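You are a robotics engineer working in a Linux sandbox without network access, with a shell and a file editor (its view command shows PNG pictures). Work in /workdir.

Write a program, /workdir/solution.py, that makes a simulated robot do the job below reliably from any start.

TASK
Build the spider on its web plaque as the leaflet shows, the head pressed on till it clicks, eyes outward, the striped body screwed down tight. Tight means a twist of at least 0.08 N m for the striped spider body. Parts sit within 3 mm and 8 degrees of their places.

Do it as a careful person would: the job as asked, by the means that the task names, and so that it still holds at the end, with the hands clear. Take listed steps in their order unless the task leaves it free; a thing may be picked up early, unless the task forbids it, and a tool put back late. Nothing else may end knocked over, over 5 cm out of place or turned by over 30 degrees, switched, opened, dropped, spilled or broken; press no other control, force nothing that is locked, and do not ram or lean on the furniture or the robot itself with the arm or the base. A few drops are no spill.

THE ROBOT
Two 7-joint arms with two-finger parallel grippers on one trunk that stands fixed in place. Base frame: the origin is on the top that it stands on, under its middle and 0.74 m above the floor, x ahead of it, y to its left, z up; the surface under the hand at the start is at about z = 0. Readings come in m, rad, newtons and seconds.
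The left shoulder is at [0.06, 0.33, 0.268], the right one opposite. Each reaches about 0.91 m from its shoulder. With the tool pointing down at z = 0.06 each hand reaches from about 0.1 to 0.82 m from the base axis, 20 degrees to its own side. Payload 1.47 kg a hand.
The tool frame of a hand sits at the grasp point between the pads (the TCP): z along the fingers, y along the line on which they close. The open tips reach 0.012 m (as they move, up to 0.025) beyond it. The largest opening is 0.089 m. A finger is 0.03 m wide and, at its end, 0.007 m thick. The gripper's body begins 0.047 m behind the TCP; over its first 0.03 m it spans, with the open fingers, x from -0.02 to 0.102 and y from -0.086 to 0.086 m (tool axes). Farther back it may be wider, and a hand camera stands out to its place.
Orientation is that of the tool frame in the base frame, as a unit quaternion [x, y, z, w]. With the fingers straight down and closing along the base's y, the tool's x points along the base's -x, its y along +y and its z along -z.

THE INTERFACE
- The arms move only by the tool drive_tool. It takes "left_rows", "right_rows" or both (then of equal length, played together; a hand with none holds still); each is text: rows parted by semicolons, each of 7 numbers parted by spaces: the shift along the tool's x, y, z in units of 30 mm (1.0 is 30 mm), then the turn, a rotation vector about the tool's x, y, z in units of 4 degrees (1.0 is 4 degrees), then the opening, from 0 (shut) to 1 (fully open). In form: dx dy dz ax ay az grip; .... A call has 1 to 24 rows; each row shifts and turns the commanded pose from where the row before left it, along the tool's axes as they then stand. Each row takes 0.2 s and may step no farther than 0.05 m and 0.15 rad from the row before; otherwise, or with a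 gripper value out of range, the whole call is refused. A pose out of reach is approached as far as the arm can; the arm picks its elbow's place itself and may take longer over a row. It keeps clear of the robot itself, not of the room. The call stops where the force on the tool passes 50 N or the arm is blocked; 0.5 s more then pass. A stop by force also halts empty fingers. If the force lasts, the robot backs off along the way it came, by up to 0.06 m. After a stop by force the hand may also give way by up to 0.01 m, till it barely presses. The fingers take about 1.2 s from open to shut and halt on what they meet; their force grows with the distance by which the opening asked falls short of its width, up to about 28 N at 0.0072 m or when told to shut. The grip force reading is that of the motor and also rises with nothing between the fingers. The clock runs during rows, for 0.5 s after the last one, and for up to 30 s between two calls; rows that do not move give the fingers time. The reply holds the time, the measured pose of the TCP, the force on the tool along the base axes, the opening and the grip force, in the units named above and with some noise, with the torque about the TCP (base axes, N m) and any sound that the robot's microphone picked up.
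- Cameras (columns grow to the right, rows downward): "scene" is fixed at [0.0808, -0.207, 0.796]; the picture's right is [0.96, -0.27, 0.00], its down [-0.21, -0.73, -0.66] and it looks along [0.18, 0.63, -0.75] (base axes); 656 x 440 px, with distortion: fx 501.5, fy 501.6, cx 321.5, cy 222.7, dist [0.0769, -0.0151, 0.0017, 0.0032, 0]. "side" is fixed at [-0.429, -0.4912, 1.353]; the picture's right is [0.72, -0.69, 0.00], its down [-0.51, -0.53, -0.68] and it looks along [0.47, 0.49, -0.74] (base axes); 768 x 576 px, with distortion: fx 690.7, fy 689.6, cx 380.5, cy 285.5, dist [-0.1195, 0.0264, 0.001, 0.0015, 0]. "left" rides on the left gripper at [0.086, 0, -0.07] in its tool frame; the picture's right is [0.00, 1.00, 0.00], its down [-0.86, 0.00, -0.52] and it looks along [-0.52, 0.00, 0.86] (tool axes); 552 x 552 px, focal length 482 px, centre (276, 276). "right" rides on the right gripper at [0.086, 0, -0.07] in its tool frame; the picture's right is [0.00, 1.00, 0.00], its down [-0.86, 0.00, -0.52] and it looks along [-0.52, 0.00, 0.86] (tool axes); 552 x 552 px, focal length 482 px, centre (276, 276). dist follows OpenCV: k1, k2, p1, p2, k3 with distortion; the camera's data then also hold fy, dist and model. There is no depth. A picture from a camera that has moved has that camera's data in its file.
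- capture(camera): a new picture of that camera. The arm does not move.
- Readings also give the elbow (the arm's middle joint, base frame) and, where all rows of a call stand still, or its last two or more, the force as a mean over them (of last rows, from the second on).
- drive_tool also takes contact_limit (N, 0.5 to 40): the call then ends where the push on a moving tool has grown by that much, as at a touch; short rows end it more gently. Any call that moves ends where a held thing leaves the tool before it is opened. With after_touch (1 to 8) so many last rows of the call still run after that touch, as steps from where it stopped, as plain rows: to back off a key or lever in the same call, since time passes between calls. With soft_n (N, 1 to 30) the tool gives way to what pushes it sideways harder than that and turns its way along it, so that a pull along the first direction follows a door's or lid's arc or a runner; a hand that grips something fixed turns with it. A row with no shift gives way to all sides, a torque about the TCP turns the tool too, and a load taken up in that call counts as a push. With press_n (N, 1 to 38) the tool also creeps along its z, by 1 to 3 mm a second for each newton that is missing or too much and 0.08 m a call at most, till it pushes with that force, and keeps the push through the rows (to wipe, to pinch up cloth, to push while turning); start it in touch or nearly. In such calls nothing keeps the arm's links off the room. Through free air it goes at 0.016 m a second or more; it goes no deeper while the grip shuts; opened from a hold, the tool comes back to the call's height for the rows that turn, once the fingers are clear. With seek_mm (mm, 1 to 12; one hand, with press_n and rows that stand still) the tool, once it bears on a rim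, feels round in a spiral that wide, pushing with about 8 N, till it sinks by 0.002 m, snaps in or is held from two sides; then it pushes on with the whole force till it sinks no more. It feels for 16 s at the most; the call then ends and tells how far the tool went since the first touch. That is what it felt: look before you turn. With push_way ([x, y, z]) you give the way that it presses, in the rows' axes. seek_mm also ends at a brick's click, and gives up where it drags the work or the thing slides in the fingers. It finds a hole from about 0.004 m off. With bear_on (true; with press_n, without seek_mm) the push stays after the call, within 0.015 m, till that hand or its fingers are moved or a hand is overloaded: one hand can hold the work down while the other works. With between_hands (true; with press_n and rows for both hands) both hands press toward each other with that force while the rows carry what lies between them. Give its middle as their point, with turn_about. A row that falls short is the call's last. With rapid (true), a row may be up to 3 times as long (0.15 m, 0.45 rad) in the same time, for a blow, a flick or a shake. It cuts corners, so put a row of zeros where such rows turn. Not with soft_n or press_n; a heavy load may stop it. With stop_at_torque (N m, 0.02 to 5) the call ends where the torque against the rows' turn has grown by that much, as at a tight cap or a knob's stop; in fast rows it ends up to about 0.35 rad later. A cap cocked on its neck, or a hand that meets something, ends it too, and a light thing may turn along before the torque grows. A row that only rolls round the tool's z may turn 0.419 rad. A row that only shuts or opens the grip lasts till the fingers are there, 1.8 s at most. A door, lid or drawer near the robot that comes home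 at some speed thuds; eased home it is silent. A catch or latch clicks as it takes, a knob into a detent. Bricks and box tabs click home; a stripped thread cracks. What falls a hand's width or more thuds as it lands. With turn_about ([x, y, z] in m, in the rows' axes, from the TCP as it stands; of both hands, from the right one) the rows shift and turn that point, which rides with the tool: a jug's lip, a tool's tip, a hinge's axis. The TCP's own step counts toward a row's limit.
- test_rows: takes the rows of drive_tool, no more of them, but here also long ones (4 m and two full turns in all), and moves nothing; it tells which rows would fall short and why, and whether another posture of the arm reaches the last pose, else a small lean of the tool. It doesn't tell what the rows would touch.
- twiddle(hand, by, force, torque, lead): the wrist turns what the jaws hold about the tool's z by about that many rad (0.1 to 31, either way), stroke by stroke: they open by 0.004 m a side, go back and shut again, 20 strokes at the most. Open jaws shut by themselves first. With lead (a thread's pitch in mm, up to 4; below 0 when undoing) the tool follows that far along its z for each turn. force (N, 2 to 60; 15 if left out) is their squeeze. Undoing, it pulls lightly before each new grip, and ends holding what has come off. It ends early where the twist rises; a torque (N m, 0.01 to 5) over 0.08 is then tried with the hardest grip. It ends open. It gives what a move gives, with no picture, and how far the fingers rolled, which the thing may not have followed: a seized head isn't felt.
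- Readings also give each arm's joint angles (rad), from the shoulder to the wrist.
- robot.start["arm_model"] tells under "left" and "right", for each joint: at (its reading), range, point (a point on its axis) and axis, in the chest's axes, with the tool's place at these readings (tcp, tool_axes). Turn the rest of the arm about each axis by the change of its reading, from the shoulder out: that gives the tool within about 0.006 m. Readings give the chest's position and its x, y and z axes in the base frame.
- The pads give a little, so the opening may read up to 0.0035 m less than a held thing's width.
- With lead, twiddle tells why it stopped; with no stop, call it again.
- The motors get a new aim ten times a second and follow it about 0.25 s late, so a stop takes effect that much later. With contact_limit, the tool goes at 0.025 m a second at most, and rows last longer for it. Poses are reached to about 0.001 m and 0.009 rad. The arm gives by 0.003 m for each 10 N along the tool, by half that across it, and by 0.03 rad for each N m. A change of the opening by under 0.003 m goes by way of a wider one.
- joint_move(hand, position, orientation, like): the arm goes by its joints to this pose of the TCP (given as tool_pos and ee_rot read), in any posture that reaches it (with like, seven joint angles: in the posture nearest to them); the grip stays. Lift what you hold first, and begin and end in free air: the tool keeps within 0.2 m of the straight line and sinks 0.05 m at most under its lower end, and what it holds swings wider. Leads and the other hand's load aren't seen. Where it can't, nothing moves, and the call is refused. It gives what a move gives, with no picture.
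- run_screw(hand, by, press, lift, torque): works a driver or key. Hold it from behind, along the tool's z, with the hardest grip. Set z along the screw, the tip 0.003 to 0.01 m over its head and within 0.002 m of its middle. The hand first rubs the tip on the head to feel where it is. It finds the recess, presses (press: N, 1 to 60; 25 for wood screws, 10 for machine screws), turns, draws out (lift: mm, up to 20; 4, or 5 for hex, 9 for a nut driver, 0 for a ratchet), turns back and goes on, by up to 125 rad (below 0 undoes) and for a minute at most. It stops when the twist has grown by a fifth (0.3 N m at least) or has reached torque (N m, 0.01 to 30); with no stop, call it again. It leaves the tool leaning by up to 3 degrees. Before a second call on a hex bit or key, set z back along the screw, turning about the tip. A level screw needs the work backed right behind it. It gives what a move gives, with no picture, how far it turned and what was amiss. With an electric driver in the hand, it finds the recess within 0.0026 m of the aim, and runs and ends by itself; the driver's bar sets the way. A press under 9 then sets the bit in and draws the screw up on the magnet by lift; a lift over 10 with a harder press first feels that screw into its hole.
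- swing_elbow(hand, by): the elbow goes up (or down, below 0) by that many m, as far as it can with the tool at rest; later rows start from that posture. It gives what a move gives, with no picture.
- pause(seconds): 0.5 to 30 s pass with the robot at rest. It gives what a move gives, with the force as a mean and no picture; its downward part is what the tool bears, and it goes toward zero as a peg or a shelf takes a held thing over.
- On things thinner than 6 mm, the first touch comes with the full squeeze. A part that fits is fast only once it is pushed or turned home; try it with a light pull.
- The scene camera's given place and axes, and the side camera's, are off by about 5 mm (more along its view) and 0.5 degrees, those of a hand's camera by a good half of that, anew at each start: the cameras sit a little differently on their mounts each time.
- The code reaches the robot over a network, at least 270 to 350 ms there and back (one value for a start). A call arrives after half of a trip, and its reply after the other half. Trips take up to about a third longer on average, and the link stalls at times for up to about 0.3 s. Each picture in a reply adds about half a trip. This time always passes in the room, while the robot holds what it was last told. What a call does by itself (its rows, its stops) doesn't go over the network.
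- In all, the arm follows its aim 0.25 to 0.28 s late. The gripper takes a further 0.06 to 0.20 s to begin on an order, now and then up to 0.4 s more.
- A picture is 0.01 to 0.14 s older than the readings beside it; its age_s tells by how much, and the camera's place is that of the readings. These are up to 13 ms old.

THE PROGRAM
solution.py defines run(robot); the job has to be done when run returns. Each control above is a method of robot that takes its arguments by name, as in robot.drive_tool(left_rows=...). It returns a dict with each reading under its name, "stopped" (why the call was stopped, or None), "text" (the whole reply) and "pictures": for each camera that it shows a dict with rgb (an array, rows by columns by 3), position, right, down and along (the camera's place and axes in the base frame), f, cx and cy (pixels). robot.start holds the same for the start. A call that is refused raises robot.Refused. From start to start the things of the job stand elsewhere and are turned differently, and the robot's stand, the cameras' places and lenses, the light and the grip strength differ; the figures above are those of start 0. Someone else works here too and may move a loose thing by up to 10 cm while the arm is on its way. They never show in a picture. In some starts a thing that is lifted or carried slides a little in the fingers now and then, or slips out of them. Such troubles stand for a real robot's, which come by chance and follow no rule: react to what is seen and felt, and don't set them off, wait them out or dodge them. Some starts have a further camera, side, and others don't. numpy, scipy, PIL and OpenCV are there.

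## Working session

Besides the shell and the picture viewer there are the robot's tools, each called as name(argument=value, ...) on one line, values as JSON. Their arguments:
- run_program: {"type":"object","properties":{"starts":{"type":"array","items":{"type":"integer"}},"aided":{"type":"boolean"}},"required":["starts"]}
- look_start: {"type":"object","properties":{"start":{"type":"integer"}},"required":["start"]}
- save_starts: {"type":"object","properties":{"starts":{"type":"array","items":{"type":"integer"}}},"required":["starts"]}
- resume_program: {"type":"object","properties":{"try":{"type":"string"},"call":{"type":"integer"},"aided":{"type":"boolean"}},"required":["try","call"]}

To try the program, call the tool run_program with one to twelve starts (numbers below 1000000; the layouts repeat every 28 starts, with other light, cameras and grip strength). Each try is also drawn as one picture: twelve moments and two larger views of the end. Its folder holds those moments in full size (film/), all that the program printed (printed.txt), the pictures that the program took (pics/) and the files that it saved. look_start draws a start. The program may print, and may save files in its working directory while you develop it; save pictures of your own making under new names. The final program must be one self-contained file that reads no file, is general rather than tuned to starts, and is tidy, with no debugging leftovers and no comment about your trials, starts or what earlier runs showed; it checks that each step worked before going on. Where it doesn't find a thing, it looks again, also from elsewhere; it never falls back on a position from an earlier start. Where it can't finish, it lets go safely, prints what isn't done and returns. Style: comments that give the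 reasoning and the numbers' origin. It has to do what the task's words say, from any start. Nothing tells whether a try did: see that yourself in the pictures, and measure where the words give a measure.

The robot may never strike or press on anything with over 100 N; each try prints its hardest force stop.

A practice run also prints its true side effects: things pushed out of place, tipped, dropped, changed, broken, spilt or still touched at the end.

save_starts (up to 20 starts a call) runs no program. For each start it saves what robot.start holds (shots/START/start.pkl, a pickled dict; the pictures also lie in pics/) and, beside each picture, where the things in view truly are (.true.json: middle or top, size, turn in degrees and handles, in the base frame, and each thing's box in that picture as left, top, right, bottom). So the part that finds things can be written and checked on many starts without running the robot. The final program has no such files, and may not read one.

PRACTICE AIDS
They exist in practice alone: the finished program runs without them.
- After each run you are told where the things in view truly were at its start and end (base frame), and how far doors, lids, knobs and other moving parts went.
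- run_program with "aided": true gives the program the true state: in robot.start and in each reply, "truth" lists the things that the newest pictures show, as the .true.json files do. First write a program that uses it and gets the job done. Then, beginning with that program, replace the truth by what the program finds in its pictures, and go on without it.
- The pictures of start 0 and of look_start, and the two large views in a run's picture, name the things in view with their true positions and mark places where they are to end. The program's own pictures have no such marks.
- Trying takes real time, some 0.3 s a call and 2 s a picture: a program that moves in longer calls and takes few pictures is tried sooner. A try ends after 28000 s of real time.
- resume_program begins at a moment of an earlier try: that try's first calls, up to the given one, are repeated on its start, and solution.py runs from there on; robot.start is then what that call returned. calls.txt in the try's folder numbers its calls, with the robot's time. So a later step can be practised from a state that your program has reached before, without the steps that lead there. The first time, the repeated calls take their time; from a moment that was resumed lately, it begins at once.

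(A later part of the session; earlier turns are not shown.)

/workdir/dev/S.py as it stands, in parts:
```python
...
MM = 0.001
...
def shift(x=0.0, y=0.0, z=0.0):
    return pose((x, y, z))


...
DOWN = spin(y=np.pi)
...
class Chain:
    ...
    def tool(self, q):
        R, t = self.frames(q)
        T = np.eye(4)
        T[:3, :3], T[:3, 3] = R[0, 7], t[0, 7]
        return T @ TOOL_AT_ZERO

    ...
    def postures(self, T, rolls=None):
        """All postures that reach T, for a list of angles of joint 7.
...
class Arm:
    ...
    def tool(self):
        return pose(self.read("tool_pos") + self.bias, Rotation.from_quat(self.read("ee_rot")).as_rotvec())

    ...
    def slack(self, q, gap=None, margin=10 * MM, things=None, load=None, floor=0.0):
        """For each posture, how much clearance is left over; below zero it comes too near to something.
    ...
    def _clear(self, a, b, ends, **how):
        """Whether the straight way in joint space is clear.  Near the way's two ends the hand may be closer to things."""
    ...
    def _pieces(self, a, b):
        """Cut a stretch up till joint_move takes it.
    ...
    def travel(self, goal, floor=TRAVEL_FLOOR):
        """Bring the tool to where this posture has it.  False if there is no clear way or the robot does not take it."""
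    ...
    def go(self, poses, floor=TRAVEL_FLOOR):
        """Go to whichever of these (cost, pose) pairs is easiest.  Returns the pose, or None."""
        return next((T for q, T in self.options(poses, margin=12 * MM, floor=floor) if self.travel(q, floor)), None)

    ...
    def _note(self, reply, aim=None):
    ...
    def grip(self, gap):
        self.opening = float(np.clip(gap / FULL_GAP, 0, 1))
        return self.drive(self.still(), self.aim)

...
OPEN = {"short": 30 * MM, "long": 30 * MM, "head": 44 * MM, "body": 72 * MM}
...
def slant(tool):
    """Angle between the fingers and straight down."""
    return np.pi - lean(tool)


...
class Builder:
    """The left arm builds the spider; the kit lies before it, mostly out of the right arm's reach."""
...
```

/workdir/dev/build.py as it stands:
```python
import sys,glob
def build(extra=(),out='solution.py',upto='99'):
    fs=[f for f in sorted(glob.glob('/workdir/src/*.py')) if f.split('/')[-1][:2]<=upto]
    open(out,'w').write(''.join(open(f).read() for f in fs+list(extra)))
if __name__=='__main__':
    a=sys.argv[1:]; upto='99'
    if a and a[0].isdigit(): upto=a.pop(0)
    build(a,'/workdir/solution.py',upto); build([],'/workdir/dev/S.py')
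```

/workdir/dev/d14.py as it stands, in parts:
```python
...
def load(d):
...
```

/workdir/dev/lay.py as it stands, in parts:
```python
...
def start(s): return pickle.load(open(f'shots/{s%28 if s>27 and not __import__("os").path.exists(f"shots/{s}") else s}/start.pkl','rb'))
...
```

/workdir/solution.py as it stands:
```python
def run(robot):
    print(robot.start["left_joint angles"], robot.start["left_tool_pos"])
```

View /workdir/runs/020_start5/film.png

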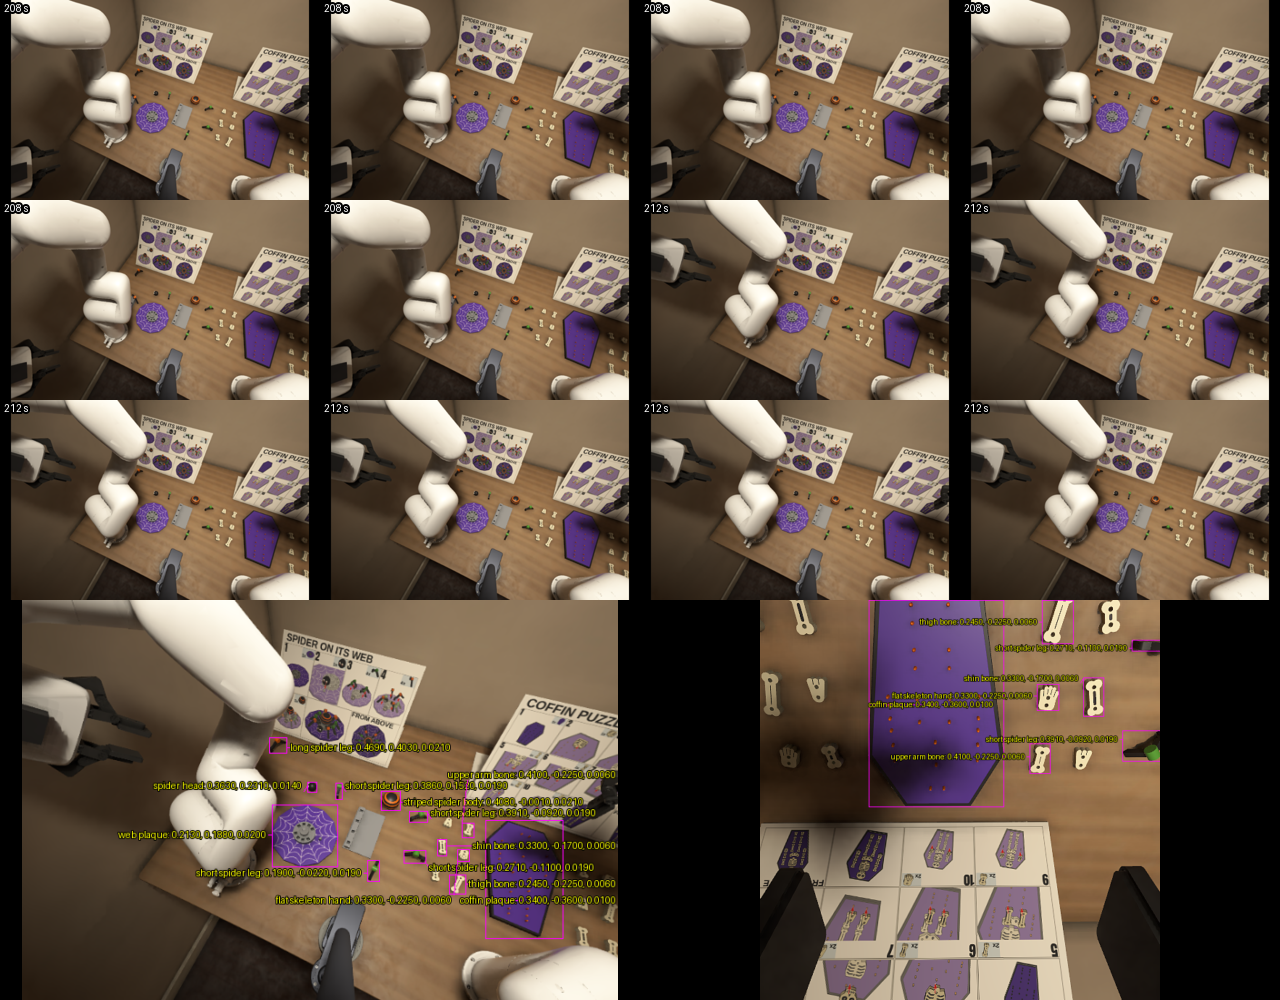

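```bash
cd /workdir && grep -h "other posture" runs/01[78]_start*/log.txt | sed 's/  */ /g' | cut -c1-200; grep -c joint_move runs/018_start*/calls.txt; grep -h "refused" runs/018_start*/log.txt | sed 's/  */ /g' | cut -c1-200 | head -40; python3 - <<'EOF'
import pickle,numpy as np
np.set_printoptions(precision=3,suppress=True,linewidth=200)
rec=pickle.load(open('/workdir/runs/016_start1/jm.pkl','rb'))
d=np.array([np.abs(g-q).max() for t,a,q,g,x,gap in rec if g is not None]);print(np.percentile(d,[10,25,50,75,90,95,99]))
for t,a,q,g,x,gap in rec:
    if g is not None and np.abs(g-q).max()>.1: print(t,q,g-q)
EOF
```

```text
 78 other posture [-0.176 -0.752 0.456 2.461 -1.538 1.014 -1.422] [-0.73 -1.05 0.7 2.48 -1.23 0.55 -1.52]
 185 other posture [-0.456 -0.908 0.77 1.812 -0.005 2.269 -0.332] [-2.3 -1.7 -0.18 1.71 0.19 2.57 -2.5 ]
 338 other posture [ 0.18 1.895 -3.025 1.361 -3. -1.6 0.944] [ 1.26 1.15 -1.6 1.82 -0.95 2.19 -1.1 ]
 351 other posture [ 1.141 -0.08 -0.569 2.056 -2.55 1.529 -0.96 ] [ 1.19 1.82 -2.5 1.61 -2.45 -0.22 0.94]
 652 other posture [-2.086 -0.984 -0.195 1.895 0.709 -0.173 -1.993] [-2.09 -0.98 -0.17 1.87 0.86 -0.18 -2.14]
 830 other posture [ 0.262 0.024 -0.358 2.44 -2.03 -0.555 1.096] [ 0.09 0.02 -0.18 2.44 -2.03 -0.55 1.1 ]
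 1094 other posture [ 0.454 0.415 -0.96 2.683 -1.665 -1.37 0.894] [ 0.67 0.6 -1.17 2.69 -1.58 -1.57 0.88]
 1115 other posture [ 1.642 1.162 -1.878 2.798 -0.269 -1.52 0.143] [ 1.97 0.44 -1.89 2.84 -0.19 -1.37 -0.64]
 1221 other posture [ 0.822 0.442 -0.504 1.576 1.138 1.143 2.911] [ 1.16 0.61 -1.03 1.55 1.4 1.37 2.86]
 1466 other posture [ 0.527 1.14 -2.74 2.154 0.066 -1.504 -1.449] [ 0.82 1.02 -2.7 2.15 -0.06 -1.5 -1.76]
 1698 other posture [ 2.168 -0.733 -0.84 2.238 1.749 0.162 0.133] [ 2.71 -1.27 -0.86 2.24 1.37 -0.48 0.11]
 158 other posture [-0.586 -0.473 0.586 2.541 -2.967 0.93 -1.119] [-0.99 0.27 1.15 2.5 0.14 -1.48 1.57]
 215 other posture [ 0.723 0.03 0.119 2.335 0.178 2.189 -1.005] [ 0.95 0.03 -0.11 2.33 0.18 2.19 -1.01]
 640 other posture [ 1.052 0.026 -1.642 2.592 -1.815 -0.302 2.349] [ 1.26 -0.02 -1.84 2.57 -1.93 -0.26 2.46]
 675 other posture [ 1.216 -0.077 -0.709 2.328 -2.33 -1.045 -0.583] [ 1.41 -0.09 -0.9 2.33 -2.35 -1.03 -0.57]
 870 other posture [ 1.646 -0.007 -2.162 2.288 2.941 -1.52 0.515] [ 1.81 -0.01 -2.32 2.29 2.94 -1.52 0.52]
 919 other posture [ 1.382 -0.101 -1.297 2.555 -1.101 -0.204 2.328] [ 1.42 -0.08 -1.35 2.52 -1.27 -0.22 2.49]
 1028 other posture [ 0.396 0.01 -0.424 2.594 -1.901 -0.384 0.731] [ 0.23 0. -0.26 2.6 -1.89 -0.38 0.72]
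 1083 other posture [ 1.85 -1.232 -1.005 2.775 0.932 0.682 0.548] [ 1.99 -1.52 -1.12 2.83 0.46 0.47 0.88]
 1118 other posture [ 1.564 0.649 -1.658 2.724 -0.396 -1.267 2.557] [ 1.5 -0.01 -1.36 2.78 -0.16 -1.1 1.83]
runs/018_start5/calls.txt:297
runs/018_start8/calls.txt:278
 84 refused [-0.75 -0.318 1.391 2.426 -2.332 -0.408 -1.861] [-1.17 0.02 2.08 2.39 -2.94 -1.42 -2.14] [0.004] rows: None
 324 refused [ 0.855 1.016 -2.937 1.922 -0.942 1.951 -0.745] [ 1.31 1.27 -2.99 1.86 -1.93 1.29 -0.2 ] [0.002] rows: None
 329 refused [ 0.855 1.016 -2.937 1.922 -0.942 1.951 -0.745] [ 1.12 1.26 -2.44 1.75 -0.99 2.28 -1.33] [0.093] rows: [ 1.03 1.336 -2.494 1.767 -0.929 2.192 -1.391]
 489 refused [ 1.302 1.658 -1.695 2.588 0.833 1.957 -0.988] [ 1.24 1. -1.59 2.67 0.4 1.82 -0.56] [0.002] rows: [ 1.232 1.6 -1.538 2.612 0.561 2.092 -1.019]
 551 refused [-2.14 -0.972 -1.082 2.887 -1.038 2.646 1.471] [-2.06 -0.44 -2.33 2.91 -0.98 2.48 1.79] [0.003] rows: [-2.162 -0.505 -2.257 2.899 -0.974 2.541 1.849]
 1053 refused [ 2.065 0.257 -1.662 2.646 -0.836 -0.679 -0.098] [-0.19 -0.49 0.17 2.9 -2.79 -0.7 1.48] [0.017] rows: None
 1214 refused [ 0.962 0.112 -0.344 2.073 2.812 0.255 2.857] [ 1.16 0.61 -1.03 1.55 1.4 1.37 2.86] [0.033] rows: [ 0.82 0.443 -0.504 1.57 1.135 1.152 2.916]
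 1291 refused [ 2.534 -1.33 -0.944 3.023 -0.785 1.593 -1.752] [ 2.49 -0.53 -0.69 2.88 -0.36 1.61 -1.91] [0.003] rows: [ 2.865 -0.811 -1.101 2.85 -0.537 1.763 -1.635]
 1462 refused [ 0.241 1.065 -2.958 1.623 0.648 -1.573 -2.051] [ 0.82 1.02 -2.7 2.15 -0.06 -1.5 -1.76] [0.022] rows: [ 0.522 1.141 -2.751 2.153 0.058 -1.504 -1.44 ]
[0.007 0.011 0.026 0.054 0.078 0.089 0.128]
empty [ 0.051 -1.766 -1.187  2.875  2.152 -1.341  2.56 ] [-0.041  0.115 -0.017 -0.018  0.047  0.093 -0.089]
empty [ 1.947 -0.945 -0.777  2.745  2.355 -1.393  2.28 ] [-0.113  0.083  0.047 -0.014  0.043  0.077 -0.102]
empty [ 2.751  0.568 -2.488  2.969 -1.895 -0.67   2.48 ] [-0.11   0.059  0.104  0.007  0.05  -0.075 -0.035]
empty [-2.157 -0.666  2.234  1.798 -2.988 -1.056 -2.08 ] [ 0.073 -0.064 -0.129  0.008  0.105 -0.014 -0.098]
empty [-1.757 -0.243  2.727  2.105 -0.154  1.082 -1.68 ] [ 0.118 -0.012 -0.125  0.005  0.032 -0.009 -0.023]
empty [ 2.525  0.535 -2.992  2.618 -2.99  -1.038  0.48 ] [-0.253  0.034  0.154  0.007  0.098 -0.023 -0.168]
empty [ 2.506  0.626 -2.507  2.662 -2.58  -0.608  0.105] [-0.075  0.032  0.029  0.012  0.082 -0.029 -0.1  ]
empty [ 2.435  0.543 -2.322  2.684 -2.512 -1.264  1.88 ] [-0.103  0.07   0.065  0.009  0.039 -0.052 -0.081]
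held [-0.874 -0.097  1.281  2.338  0.163 -0.3   -2.291] [-0.028 -0.015 -0.003 -0.001 -0.121  0.009  0.116]
held [ 2.433 -1.205 -1.358  2.305 -0.798  1.907 -1.4  ] [-0.785  0.537  0.215 -0.232  0.683 -1.17   1.883]
```

```bash
cd /workdir && cat > dev/x_jm2.py <<'EOF'


def run(robot):
    b = Builder(robot); arm = b.arm; sight = b.sight
    b.idle.go([(0, shift(0.3, -0.33, 0.36) @ DOWN)])
    arm.grip(OPEN["short"])
    rng = np.random.default_rng(int(robot.start["left_tool_pos"][0] * 1e4))
    rec = []
    def attempt(q, tag):
        a = arm.q; T = arm.chain.tool(q)
        try:
            r = robot.joint_move(hand="left", position=T[:3, 3].tolist(), like=q.tolist(), orientation=Rotation.from_matrix(T[:3, :3]).as_quat().tolist())
            arm._note(r); rec.append((tag, a, q, arm.q, r["text"], arm.gap))
        except robot.Refused as e:
            rec.append((tag, a, q, None, str(e), arm.gap))
        pickle.dump((b.room.wall, b.room.leaflets, b.idle.q, rec), open("jm.pkl", "wb"))
    home = arm.q
    done = 0
    while done < 330:
        q = arm.q + rng.normal(0, rng.choice([.3, .6]), 7)
        if rng.random() < .15: q = q + .4 * (home - q)
        T = arm.chain.tool(q)
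        if slant(T) > 1.7 or T[2, 3] > .65 or arm.slack(q, margin=12 * MM, floor=0.07)[0] < 0: continue
        if not arm._clear(arm.q, q, [(arm.q, min(arm.slack(arm.q, margin=12 * MM, floor=.07)[0], 0) - MM)], margin=12 * MM, floor=0.07): continue
        if len(arm._pieces(arm.q, q)) > 1: continue
        attempt(q, "empty"); done += 1
    arm.travel(home)
    for y in (-0.02, 0.0, 0.02):
        T = shift(0.3, b.room.wall - 0.045 + y, 0.25) @ DOWN
        qs = arm.chain.postures(T); q = qs[np.linalg.norm(qs - arm.q, axis=1).argmin()]
        attempt(q, "wall")
EOF
python3 dev/build.py dev/x_jm2.py
```

```text
(no output)
```

run_program(starts=[8,17,19])

```text
start 8: the program ran to its end; ended at 715 s after 337 calls; force stops 1, the hardest at 70 N; side effects: none; picture: runs/021_start8/film.png
truly, at the start (base frame, m): web plaque middle [0.32, 0.502, 0.02], turned -93.0 degrees; long spider leg middle [0.163, 0.57, 0.021], turned 7.0 degrees; long spider leg middle [0.411, 0.786, 0.021], turned 170.0 degrees; long spider leg middle [0.447, 0.384, 0.021], turned -98.0 degrees; long spider leg middle [0.058, 0.631, 0.021], turned -23.0 degrees; short spider leg middle [0.145, 0.476, 0.019], turned 143.0 degrees; short spider leg middle [0.461, 0.624, 0.019], turned 145.0 degrees; short spider leg middle [0.457, 0.251, 0.019], turned 175.0 degrees; short spider leg middle [0.061, 0.507, 0.019], turned 85.0 degrees; spider head middle [0.464, 0.565, 0.014], turned -73.0 degrees; striped spider body middle [0.358, 0.198, 0.021], turned -167.0 degrees; skeleton leaflet middle [0.609, -0.11, 0.133], turned -90.0 degrees; upper arm bone middle [0.41, 0.075, 0.006], turned -97.0 degrees; flat skeleton foot middle [0.41, 0.13, 0.006], turned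 -93.0 degrees; coffin plaque middle [0.34, -0.06, 0.01], turned -90.0 degrees; flat skeleton hand middle [0.33, 0.075, 0.006], turned -96.0 degrees
truly, at the end (base frame, m): web plaque middle [0.32, 0.502, 0.02], turned -93.0 degrees; long spider leg middle [0.163, 0.57, 0.021], turned 7.0 degrees; long spider leg middle [0.411, 0.786, 0.021], turned 170.0 degrees; long spider leg middle [0.447, 0.384, 0.021], turned -98.0 degrees; long spider leg middle [0.058, 0.631, 0.021], turned -23.0 degrees; short spider leg middle [0.145, 0.476, 0.019], turned 143.0 degrees; short spider leg middle [0.461, 0.624, 0.019], turned 145.0 degrees; short spider leg middle [0.457, 0.251, 0.019], turned 175.0 degrees; short spider leg middle [0.061, 0.507, 0.019], turned 85.0 degrees; spider head middle [0.464, 0.565, 0.014], turned -73.0 degrees; striped spider body middle [0.358, 0.198, 0.021], turned -167.0 degrees; long leg holder middle [0.29, 0.684, 0.007], turned 90.0 degrees; spider leaflet middle [0.607, 0.546, 0.133], turned -89.0 degrees; coffin plaque middle [0.34, -0.06, 0.01], turned -90.0 degrees

start 17: the program ran to its end; ended at 696 s after 336 calls; force stops 1, the hardest at 72 N; side effects: none; picture: runs/021_start17/film.png
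truly, at the start (base frame, m): web plaque middle [0.227, 0.502, 0.02], turned -90.0 degrees; long spider leg middle [0.374, 0.519, 0.021], turned 62.0 degrees; long spider leg middle [0.374, 0.755, 0.021], turned 27.0 degrees; long spider leg middle [0.209, 0.757, 0.023], turned 94.0 degrees; long spider leg middle [0.091, 0.555, 0.021], turned -96.0 degrees; short spider leg middle [0.326, 0.355, 0.019], turned -151.0 degrees; short spider leg middle [0.032, 0.518, 0.019], turned 162.0 degrees; short spider leg middle [0.037, 0.625, 0.019], turned 133.0 degrees; short spider leg middle [0.322, 0.192, 0.019], turned -148.0 degrees; spider head middle [0.374, 0.686, 0.014], turned 108.0 degrees; striped spider body middle [0.364, 0.439, 0.021], turned 91.0 degrees; skeleton leaflet middle [0.509, -0.11, 0.133], turned -90.0 degrees; long leg holder middle [0.176, 0.729, 0.007], turned 84.0 degrees; upper arm bone middle [0.31, 0.075, 0.006], turned -97.0 degrees; flat skeleton foot middle [0.31, 0.13, 0.006], turned -93.0 degrees; coffin plaque middle [0.24, -0.06, 0.01], turned -90.0 degrees
truly, at the end (base frame, m): web plaque middle [0.227, 0.502, 0.02], turned -90.0 degrees; long spider leg middle [0.374, 0.519, 0.021], turned 62.0 degrees; long spider leg middle [0.374, 0.755, 0.021], turned 27.0 degrees; long spider leg middle [0.209, 0.757, 0.023], turned 94.0 degrees; long spider leg middle [0.091, 0.555, 0.021], turned -96.0 degrees; short spider leg middle [0.326, 0.355, 0.019], turned -151.0 degrees; short spider leg middle [0.032, 0.518, 0.019], turned 162.0 degrees; short spider leg middle [0.037, 0.625, 0.019], turned 133.0 degrees; short spider leg middle [0.322, 0.192, 0.019], turned -148.0 degrees; spider head middle [0.374, 0.686, 0.014],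 turned 108.0 degrees; striped spider body middle [0.364, 0.439, 0.021], turned 91.0 degrees; long leg holder middle [0.176, 0.729, 0.007], turned 84.0 degrees; spider leaflet middle [0.518, 0.537, 0.133], turned -90.0 degrees; skeleton leaflet middle [0.509, -0.11, 0.133], turned -90.0 degrees; coffin plaque middle [0.24, -0.06, 0.01], turned -90.0 degrees

start 19: the program ran to its end; ended at 698 s after 339 calls; force stops 1, the hardest at 82 N; side effects: none; picture: runs/021_start19/film.png
truly, at the start (base frame, m): web plaque middle [0.28, 0.46, 0.02], turned -90.0 degrees; long spider leg middle [0.185, 0.596, 0.023], turned 87.0 degrees; long spider leg middle [0.169, 0.739, 0.021], turned 36.0 degrees; long spider leg middle [0.426, 0.693, 0.021], turned 108.0 degrees; long spider leg middle [0.089, 0.592, 0.021], turned 116.0 degrees; short spider leg middle [0.272, 0.232, 0.023], turned 93.0 degrees; short spider leg middle [0.159, 0.259, 0.019], turned 93.0 degrees; short spider leg middle [0.436, 0.365, 0.019], turned -52.0 degrees; short spider leg middle [0.404, 0.474, 0.019], turned 75.0 degrees; spider head middle [0.148, 0.461, 0.014], turned -83.0 degrees; striped spider body middle [0.42, 0.557, 0.021], turned 177.0 degrees; skeleton leaflet middle [0.559, -0.16, 0.133], turned -90.0 degrees; flat skeleton foot middle [0.36, 0.08, 0.006], turned -93.0 degrees; flat skeleton hand middle [0.28, 0.025, 0.006], turned -96.0 degrees; shin bone middle [0.28, 0.08, 0.006], turned -76.0 degrees; coffin plaque middle [0.29, -0.11, 0.01], turned -90.0 degrees
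truly, at the end (base frame, m): web plaque middle [0.28, 0.46, 0.02], turned -90.0 degrees; long spider leg middle [0.185, 0.596, 0.023], turned 87.0 degrees; long spider leg middle [0.169, 0.739, 0.021], turned 36.0 degrees; long spider leg middle [0.426, 0.693, 0.021], turned 108.0 degrees; long spider leg middle [0.089, 0.592, 0.021], turned 116.0 degrees; short spider leg middle [0.272, 0.232, 0.023], turned 93.0 degrees; short spider leg middle [0.159, 0.259, 0.019], turned 93.0 degrees; short spider leg middle [0.436, 0.365, 0.019], turned -52.0 degrees; short spider leg middle [0.404, 0.474, 0.019], turned 75.0 degrees; spider head middle [0.148, 0.461, 0.014], turned -83.0 degrees; striped spider body middle [0.42, 0.557, 0.021], turned 177.0 degrees; long leg holder middle [0.24, 0.634, 0.007], turned 90.0 degrees; skeleton leaflet middle [0.559, -0.16, 0.133], turned -90.0 degrees; coffin plaque middle [0.29, -0.11, 0.01], turned -90.0 degrees; spider leaflet middle [0.574, 0.427, 0.133], turned -91.0 degrees
```

```bash
cd /workdir && ls && wc -l src/*.py
```

```text
dev
mont.py
pics
runs
shots
solution.py
src
start0
truths.py
    90 src/00_head.py
    22 src/01_log.py
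   210 src/10_kin.py
   287 src/20_arm.py
   214 src/30_fit.py
   130 src/35_parts.py
   248 src/40_find.py
   265 src/50_sight.py
    67 src/60_grasp.py
   461 src/70_build.py
  1994 total
```

```bash
cd /workdir && cat src/00_head.py src/01_log.py src/10_kin.py
```

```text
"""Build the toy spider on its web plaque.

All lengths are in metres and all angles in radians unless a name says otherwise.  A pose is a 4 x 4 matrix.
"""
from itertools import islice, product

import cv2
import numpy as np
from scipy import ndimage
from scipy.optimize import least_squares
from scipy.spatial import ConvexHull
from scipy.spatial.transform import Rotation

MM = 0.001
DEG = np.pi / 180


class Setback(Exception):
    """A step did not work; it may work when tried afresh."""


class Slipped(Setback):
    """What the fingers held is gone."""


class Trouble(Exception):
    """The job cannot go on."""


def unit(v):
    v = np.asarray(v, float)
    return v / np.maximum(np.linalg.norm(v, axis=-1, keepdims=True), 1e-12)


def wrap(angle):
    return (angle + np.pi) % (2 * np.pi) - np.pi


def pose(position=(0, 0, 0), turn=(0, 0, 0)):
    """The pose with this position and this rotation vector."""
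    T = np.eye(4)
    T[:3, :3] = Rotation.from_rotvec(turn).as_matrix()
    T[:3, 3] = position
    return T


def shift(x=0.0, y=0.0, z=0.0):
    return pose((x, y, z))


def spin(x=0.0, y=0.0, z=0.0):
    return pose(turn=(x, y, z))


def inverse(T):
    out = np.eye(4)
    out[:3, :3] = T[:3, :3].T
    out[:3, 3] = -T[:3, :3].T @ T[:3, 3]
    return out


def apply(T, points):
    return np.asarray(points) @ T[:3, :3].T + T[:3, 3]


def turn_of(T):
    return Rotation.from_matrix(T[:3, :3]).as_rotvec()


def gap_between(A, B):
    """Distance and angle between two poses."""
    D = inverse(A) @ B
    return np.linalg.norm(D[:3, 3]), np.linalg.norm(turn_of(D))


def heading(T):
    return np.arctan2(T[1, 0], T[0, 0])


def lean(T):
    """Angle between a pose's z axis and the vertical."""
    return np.arccos(np.clip(T[2, 2], -1, 1))


def upright(x, y, z, yaw):
    return pose((x, y, z), (0, 0, yaw))


# Fingers straight down, the camera on the -x side and looking toward +x.
DOWN = spin(y=np.pi)


import pickle, time as _time
np.set_printoptions(precision=3, suppress=True, linewidth=200)
_T0 = _time.time()
_N = [0]
def six(T): return np.r_[T[:3, 3] * 1000, turn_of(T) / DEG].round(1)
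def log(*words, **data):
    with open("log.txt", "a") as f:
        if data:
            view = data.get("view")
            if view is not None:
                data["view"] = dict(picture=view.picture, gap=view.gap, correction=inverse(view.given) @ view.camera)
            with open("data.pkl", "ab") as g:
                pickle.dump((words[0], data), g)
            words = (f"[{_N[0]}]",) + words
            _N[0] += 1
        print(f"{_time.time() - _T0:5.0f}", *[round(w, 3) if isinstance(w, float) else w for w in words], file=f)
def log_reply(reply, arm):
    extra = [l for l in reply["text"].splitlines() if not l.startswith(("time", "left_", "right_", "chest", "left joints allow"))]
    if extra or reply["stopped"]:
        log("  reply", reply["time"], reply["stopped"], "|".join(extra)[:330], arm.tool[:3, 3], arm.force, arm.gap)


# ---------------------------------------------------------------------------------------------------------------
# The arms: kinematics, shape and clearance
# ---------------------------------------------------------------------------------------------------------------

# robot.start["arm_model"] turned back to zero readings, from the shoulder: the arm then points straight up, and its
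# joints turn about z and y by turns.  The left arm is the right one's mirror image, so its z joints count backward.
JOINT_POINTS = np.array([[0, 0, 0], [0, 0, 0], [0, 0, .293], [.0525, 0, .293],
                         [-.025, 0, .6355], [-.025, 0, .6355], [-.101, 0, .7325]])
TOOL_AT_ZERO = pose((-.101, 0, .8824), (0, 0, np.pi))
JOINT_LOW = np.array([-3.054, -2.024, -3.054, -0.052, -3.054, -1.658, -3.054])
JOINT_HIGH = np.array([3.054, 2.059, 3.054, 3.159, 3.054, 3.106, 3.054])
SHOULDER = {"left": np.array([.06, .33, .268]), "right": np.array([.06, -.33, .268])}
SIDE = {"left": 1.0, "right": -1.0}

# The left arm's links at zero readings as capsules (link, end, end, radius), matched to its outline in the fixed
# cameras' pictures to about 10 mm.
LINK_CAPSULES = [
    (0, (0, 0, -.25), (0, 0, -.11), .048), (0, (-.05, 0, -.235), (-.08, 0, -.235), .025),
    (1, (0, 0, -.07), (0, 0, 0), .048), (1, (0, -.04, 0), (0, -.04, 0), .048),
    (2, (0, -.08, 0), (0, -.08, .10), .047), (2, (0, -.04, .115), (0, 0, .13), .047),
    (2, (0, 0, .17), (0, 0, .17), .046), (3, (.01, 0, .215), (.0525, -.01, .293), .047),
    (3, (.0525, .04, .293), (.0525, .04, .293), .046), (4, (.0525, .08, .293), (-.02, .075, .39), .044),
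    (4, (-.025, .035, .395), (-.025, 0, .40), .044), (4, (-.025, 0, .44), (-.025, 0, .475), .042),
    (5, (-.025, 0, .505), (-.025, 0, .505), .041), (5, (-.025, .04, .54), (-.025, .065, .575), .028),
    (5, (-.025, .065, .605), (-.025, .063, .6355), .033), (6, (-.025, .035, .6355), (-.025, 0, .6355), .04),
    (6, (-.063, 0, .648), (-.063, 0, .648), .042), (6, (-.101, 0, .625), (-.101, 0, .715), .04)]
# The mast between the arms and its foot, in the base frame, from the same pictures.
MAST_CAPSULES = [((0, 0, .02), (0, 0, .05), .052), ((-.07, 0, .095), (.055, 0, .095), .035),
                 ((0, 0, .1), (-.16, 0, .72), .024), ((-.16, -.04, .8), (-.16, .04, .8), .08)]
# The leaflet is an A3 sheet that leans back on a stand: 0.265 high, so its top is 0.134 behind its foot.
LEAFLET_WIDTH, LEAFLET_HEIGHT, LEAFLET_SLOPE = 0.42, 0.265, 0.134 / 0.265


def beads(a, b, radius, spacing=0.9):
    """A capsule as a row of spheres (x, y, z, radius)."""
    count = int(np.ceil(np.linalg.norm(np.subtract(a, b)) / (spacing * radius))) + 1
    return np.c_[np.linspace(a, b, count), np.full(count, radius)]


def fingertip(gap):
    """How far the tips reach beyond the TCP: 25 mm when nearly shut, 12 mm when open, on the links' arc."""
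    return np.interp(gap, [0, .027, .045, .06, .075, .089], [.025, .025, .0238, .0215, .0178, .012])


def hand_spheres(gap):
    """The gripper at this opening as spheres in the tool frame, measured with the other hand's camera."""
    tip = fingertip(gap)
    knuckle_y = np.interp(gap, [0, .027, .089], [.042, .055, .077])
    knuckle_z = np.interp(gap, [0, .027, .089], [-.04, -.046, -.067])
    out = [beads((0, 0, -.17), (0, 0, -.15), .04), beads((.089, 0, -.08), (.089, 0, -.08), .021),
           beads((.066, 0, -.098), (.04, 0, -.115), .012, 2), beads((-.042, 0, -.092), (-.042, 0, -.106), .023)]
    for s in (-1, 1):
        out += [beads((0, s * .016, -.13), (0, s * .016, -.13), .036), beads((0, s * .022, -.1), (0, s * .022, -.1), .033),
                beads((0, s * .028, -.068), (0, s * .028, -.068), .028),
                beads((0, s * knuckle_y, knuckle_z), (0, s * knuckle_y, knuckle_z), .012),
                beads((0, s * (gap / 2 + .008), tip - .044), (0, s * (gap / 2 + .008), tip - .044), .014)]
        for x in (-.0105, 0, .0105):
            out += [beads((x, s * (gap / 2 + .003), tip - .0045), (x, s * (gap / 2 + .003), tip - .0045), .0048),
                    beads((x * .8, s * (gap / 2 + .006), tip - .015), (x * .8, s * (gap / 2 + .006), tip - .028), .007, 2)]
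    return np.vstack(out)


def about(axis, angle):
    """Rotation matrices about z (axis 2) or y (axis 1) for an array of angles."""
    i, j = (0, 1) if axis == 2 else (2, 0)
    R = np.zeros(angle.shape + (3, 3))
    R[..., axis, axis] = 1
    R[..., i, i] = R[..., j, j] = np.cos(angle)
    R[..., j, i] = np.sin(angle)
    R[..., i, j] = -R[..., j, i]
    return R


class Chain:
    """Kinematics of one arm, for many postures at once."""

    def __init__(self, hand):
        self.shoulder = SHOULDER[hand]
        self.signs = np.array([-SIDE[hand], 1] * 3 + [-SIDE[hand]])
        rows = [np.c_[beads(a, b, r), np.full(len(beads(a, b, r)), k)] for k, a, b, r in LINK_CAPSULES]
        foot = [(.05 * np.cos(a), .05 * np.sin(a), -.268, .013, 0) for a in np.arange(16) * np.pi / 8]
        self.links = np.vstack([foot] + rows) * [1, SIDE[hand], 1, 1, 1]

    def frames(self, q):
        """Rotation and shift of links 0 to 7 away from their places at zero readings."""
        q = np.atleast_2d(q) * self.signs
        R, t = [np.tile(np.eye(3), (len(q), 1, 1))], [np.tile(self.shoulder, (len(q), 1))]
        for i, point in enumerate(JOINT_POINTS):
            R.append(R[-1] @ about(1 if i % 2 else 2, q[:, i]))
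            t.append(t[-1] + (R[-2] - R[-1]) @ point)
        return np.stack(R, 1), np.stack(t, 1)

    def tool(self, q):
        R, t = self.frames(q)
        T = np.eye(4)
        T[:3, :3], T[:3, 3] = R[0, 7], t[0, 7]
        return T @ TOOL_AT_ZERO

    def spheres(self, q, in_hand):
        """Centres, radii and link numbers of the arm's spheres and of those given in the tool frame."""
        R, t = self.frames(q)
        table = np.vstack([self.links, np.c_[apply(TOOL_AT_ZERO, in_hand[:, :3]), in_hand[:, 3], np.full(len(in_hand), 7)]])
        link = table[:, 4].astype(int)
        centres = [table[link == k, :3] @ R[:, k].transpose(0, 2, 1) + t[:, k, None] for k in range(8)]
        return np.concatenate(centres, 1), table[:, 3], link

    def postures(self, T, rolls=None):
        """All postures that reach T, for a list of angles of joint 7.

        Joint 7 fixes the wrist's centre and joint 6's axis.  The wrist's distance from the shoulder gives the elbow's
        bend.  The forearm lies on a cone round that line and is square to joint 6's axis: two ways at most.  The
        shoulder has two ways to hold each of them.
        """
        rolls = np.arange(-3.0, 3.01, 0.04) if rolls is None else np.atleast_1d(rolls)
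        R7 = T[:3, :3] @ TOOL_AT_ZERO[:3, :3].T
        R6 = R7 @ about(2, -rolls * self.signs[6])
        flange = T[:3, 3] + R7 @ (JOINT_POINTS[6] - TOOL_AT_ZERO[:3, 3])
        wrist = flange + R6 @ (JOINT_POINTS[5] - JOINT_POINTS[6]) - self.shoulder
        upper, fore = JOINT_POINTS[3], JOINT_POINTS[4] - JOINT_POINTS[3]
        a, b = np.linalg.norm(upper), np.linalg.norm(fore)
        bend = (np.sum(wrist ** 2, 1) - a * a - b * b) / (2 * a * b)
        q4 = np.arccos(np.clip(bend, -1, 1)) + np.arctan2(upper[0], upper[2]) - np.arctan2(fore[0], fore[2])
        R34 = about(1, q4)
        line = unit(np.einsum("nji,j->ni", R34, upper) + fore)          # shoulder to wrist, in link 4's axes
        u, axis6 = unit(wrist), R6[:, :, 1]
        along = np.sum(axis6 * u, 1)
        e1 = unit(axis6 - along[:, None] * u)
        e2 = np.cross(u, e1)
        c = -line[:, 2] * along / np.maximum(np.abs(line[:, 0]) * np.sqrt(np.maximum(1 - along ** 2, 0)), 1e-9)
        valid = (np.abs(bend) <= 1) & (np.abs(c) <= 1)
        out = []
        for way in (-1, 1):
            side = c[:, None] * e1 + way * np.sqrt(np.maximum(1 - c * c, 0))[:, None] * e2
            z4 = line[:, 2:] * u + np.abs(line[:, :1]) * side
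            x4 = unit((u - line[:, 2:] * z4) * np.sign(line[:, :1]))
            R4 = np.stack([x4, np.cross(z4, x4), z4], 2)
            W, S = R4.transpose(0, 2, 1) @ R6, R4 @ R34.transpose(0, 2, 1)
            q5, q6 = np.arctan2(-W[:, 0, 1], W[:, 1, 1]), np.arctan2(-W[:, 2, 0], W[:, 2, 2])
            for s in (-1, 1):
                q = np.c_[np.arctan2(s * S[:, 1, 2], s * S[:, 0, 2]), s * np.arccos(np.clip(S[:, 2, 2], -1, 1)),
                          np.arctan2(s * S[:, 2, 1], -s * S[:, 2, 0]), q4, q5, q6, rolls * self.signs[6]]
                out.append((q * self.signs)[valid])
        q = np.vstack(out)
        return q[joint_room(q) > 0]

    def follow(self, q, T, steps=4):
        """The postures on the way from q to the pose T by least joint motion, as the robot's own rows go."""
        q, way = np.array(q, float), []
        start = self.tool(q)
        D = inverse(start) @ T
        for k in range(1, steps + 1):
            aim = start @ pose(D[:3, 3] * k / steps, turn_of(D) * k / steps)
            for _ in range(3):
                R, t = self.frames(q)
                now = self.tool(q)
                axes = np.array([R[0, i][:, 1 if i % 2 else 2] for i in range(7)]) * self.signs[:, None]
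                points = np.einsum("nij,nj->ni", R[0, :7], JOINT_POINTS) + t[0, :7]
                J = np.c_[np.cross(axes, now[:3, 3] - points), 0.3 * axes].T
                error = np.r_[aim[:3, 3] - now[:3, 3], 0.3 * turn_of(aim @ inverse(now))]
                q = q + J.T @ np.linalg.solve(J @ J.T + 1e-5 * np.eye(6), error)
            way.append(q)
        return np.array(way) if gap_between(self.tool(q), T)[0] < MM else None


def joint_room(q):
    """How far each posture's tightest joint is from its end."""
    q = np.atleast_2d(q)
    return np.minimum(q - JOINT_LOW, JOINT_HIGH - q).min(1)


def nearest(centres, radii, others, other_radii):
    """Least distance between two sets of spheres, for each posture."""
    square = (np.sum(centres ** 2, -1)[..., None] + np.sum(others ** 2, -1)[..., None, :]
              - 2 * centres @ np.swapaxes(others, -1, -2))
    return (np.sqrt(np.maximum(square, 0)) - radii[:, None] - np.asarray(other_radii)).min((1, 2))


class Room:
    """What an arm has to keep clear of, as far as it has been seen."""

    def __init__(self):
        self.wall = np.inf            # y of the wall at the table's left end
        self.front = np.inf           # x of the wall behind the leaflets
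        self.leaflets = []            # poses: the middle of the lower edge, with x pointing behind the sheet
        self.things = np.zeros((0, 4))
        self.mast = np.vstack([beads(a, b, r) for a, b, r in MAST_CAPSULES])

    def free(self, points):
        """How far each point is from the walls and the leaflets."""
        d = np.minimum(self.wall - points[..., 1], self.front - points[..., 0])
        for leaflet in self.leaflets:
            x, y, z = np.moveaxis(apply(inverse(leaflet), points), -1, 0)
            ahead = np.maximum((LEAFLET_SLOPE * z - x) / np.hypot(1, LEAFLET_SLOPE), z - LEAFLET_HEIGHT)
            beside = np.abs(y) - LEAFLET_WIDTH / 2
            d = np.minimum(d, np.where((ahead > 0) & (beside > 0), np.hypot(ahead, beside), np.maximum(ahead, beside)))
        return d

    def distance(self, centres, radii, floor=0.0):
        """For each posture, the spheres' least distance from a level floor and from the rest, which is known to 5 mm."""
        return (np.minimum(self.free(centres) - 5 * MM, centres[..., 2] - floor) - radii).min(-1)

    def hides(self, eye, points):
        """Whether a wall, a leaflet or the robot's foot stands between the eye and each point."""
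        way = np.linspace(np.broadcast_to(eye, np.shape(points)), points, 30)
        hidden = self.free(way) < 0
        for x, y, top in [(0, 0, 0.12)] + list(SHOULDER.values()):
            hidden |= (np.hypot(way[..., 0] - x, way[..., 1] - y) < 0.055) & (way[..., 2] < top + 0.05)
        return hidden.any(0)
```

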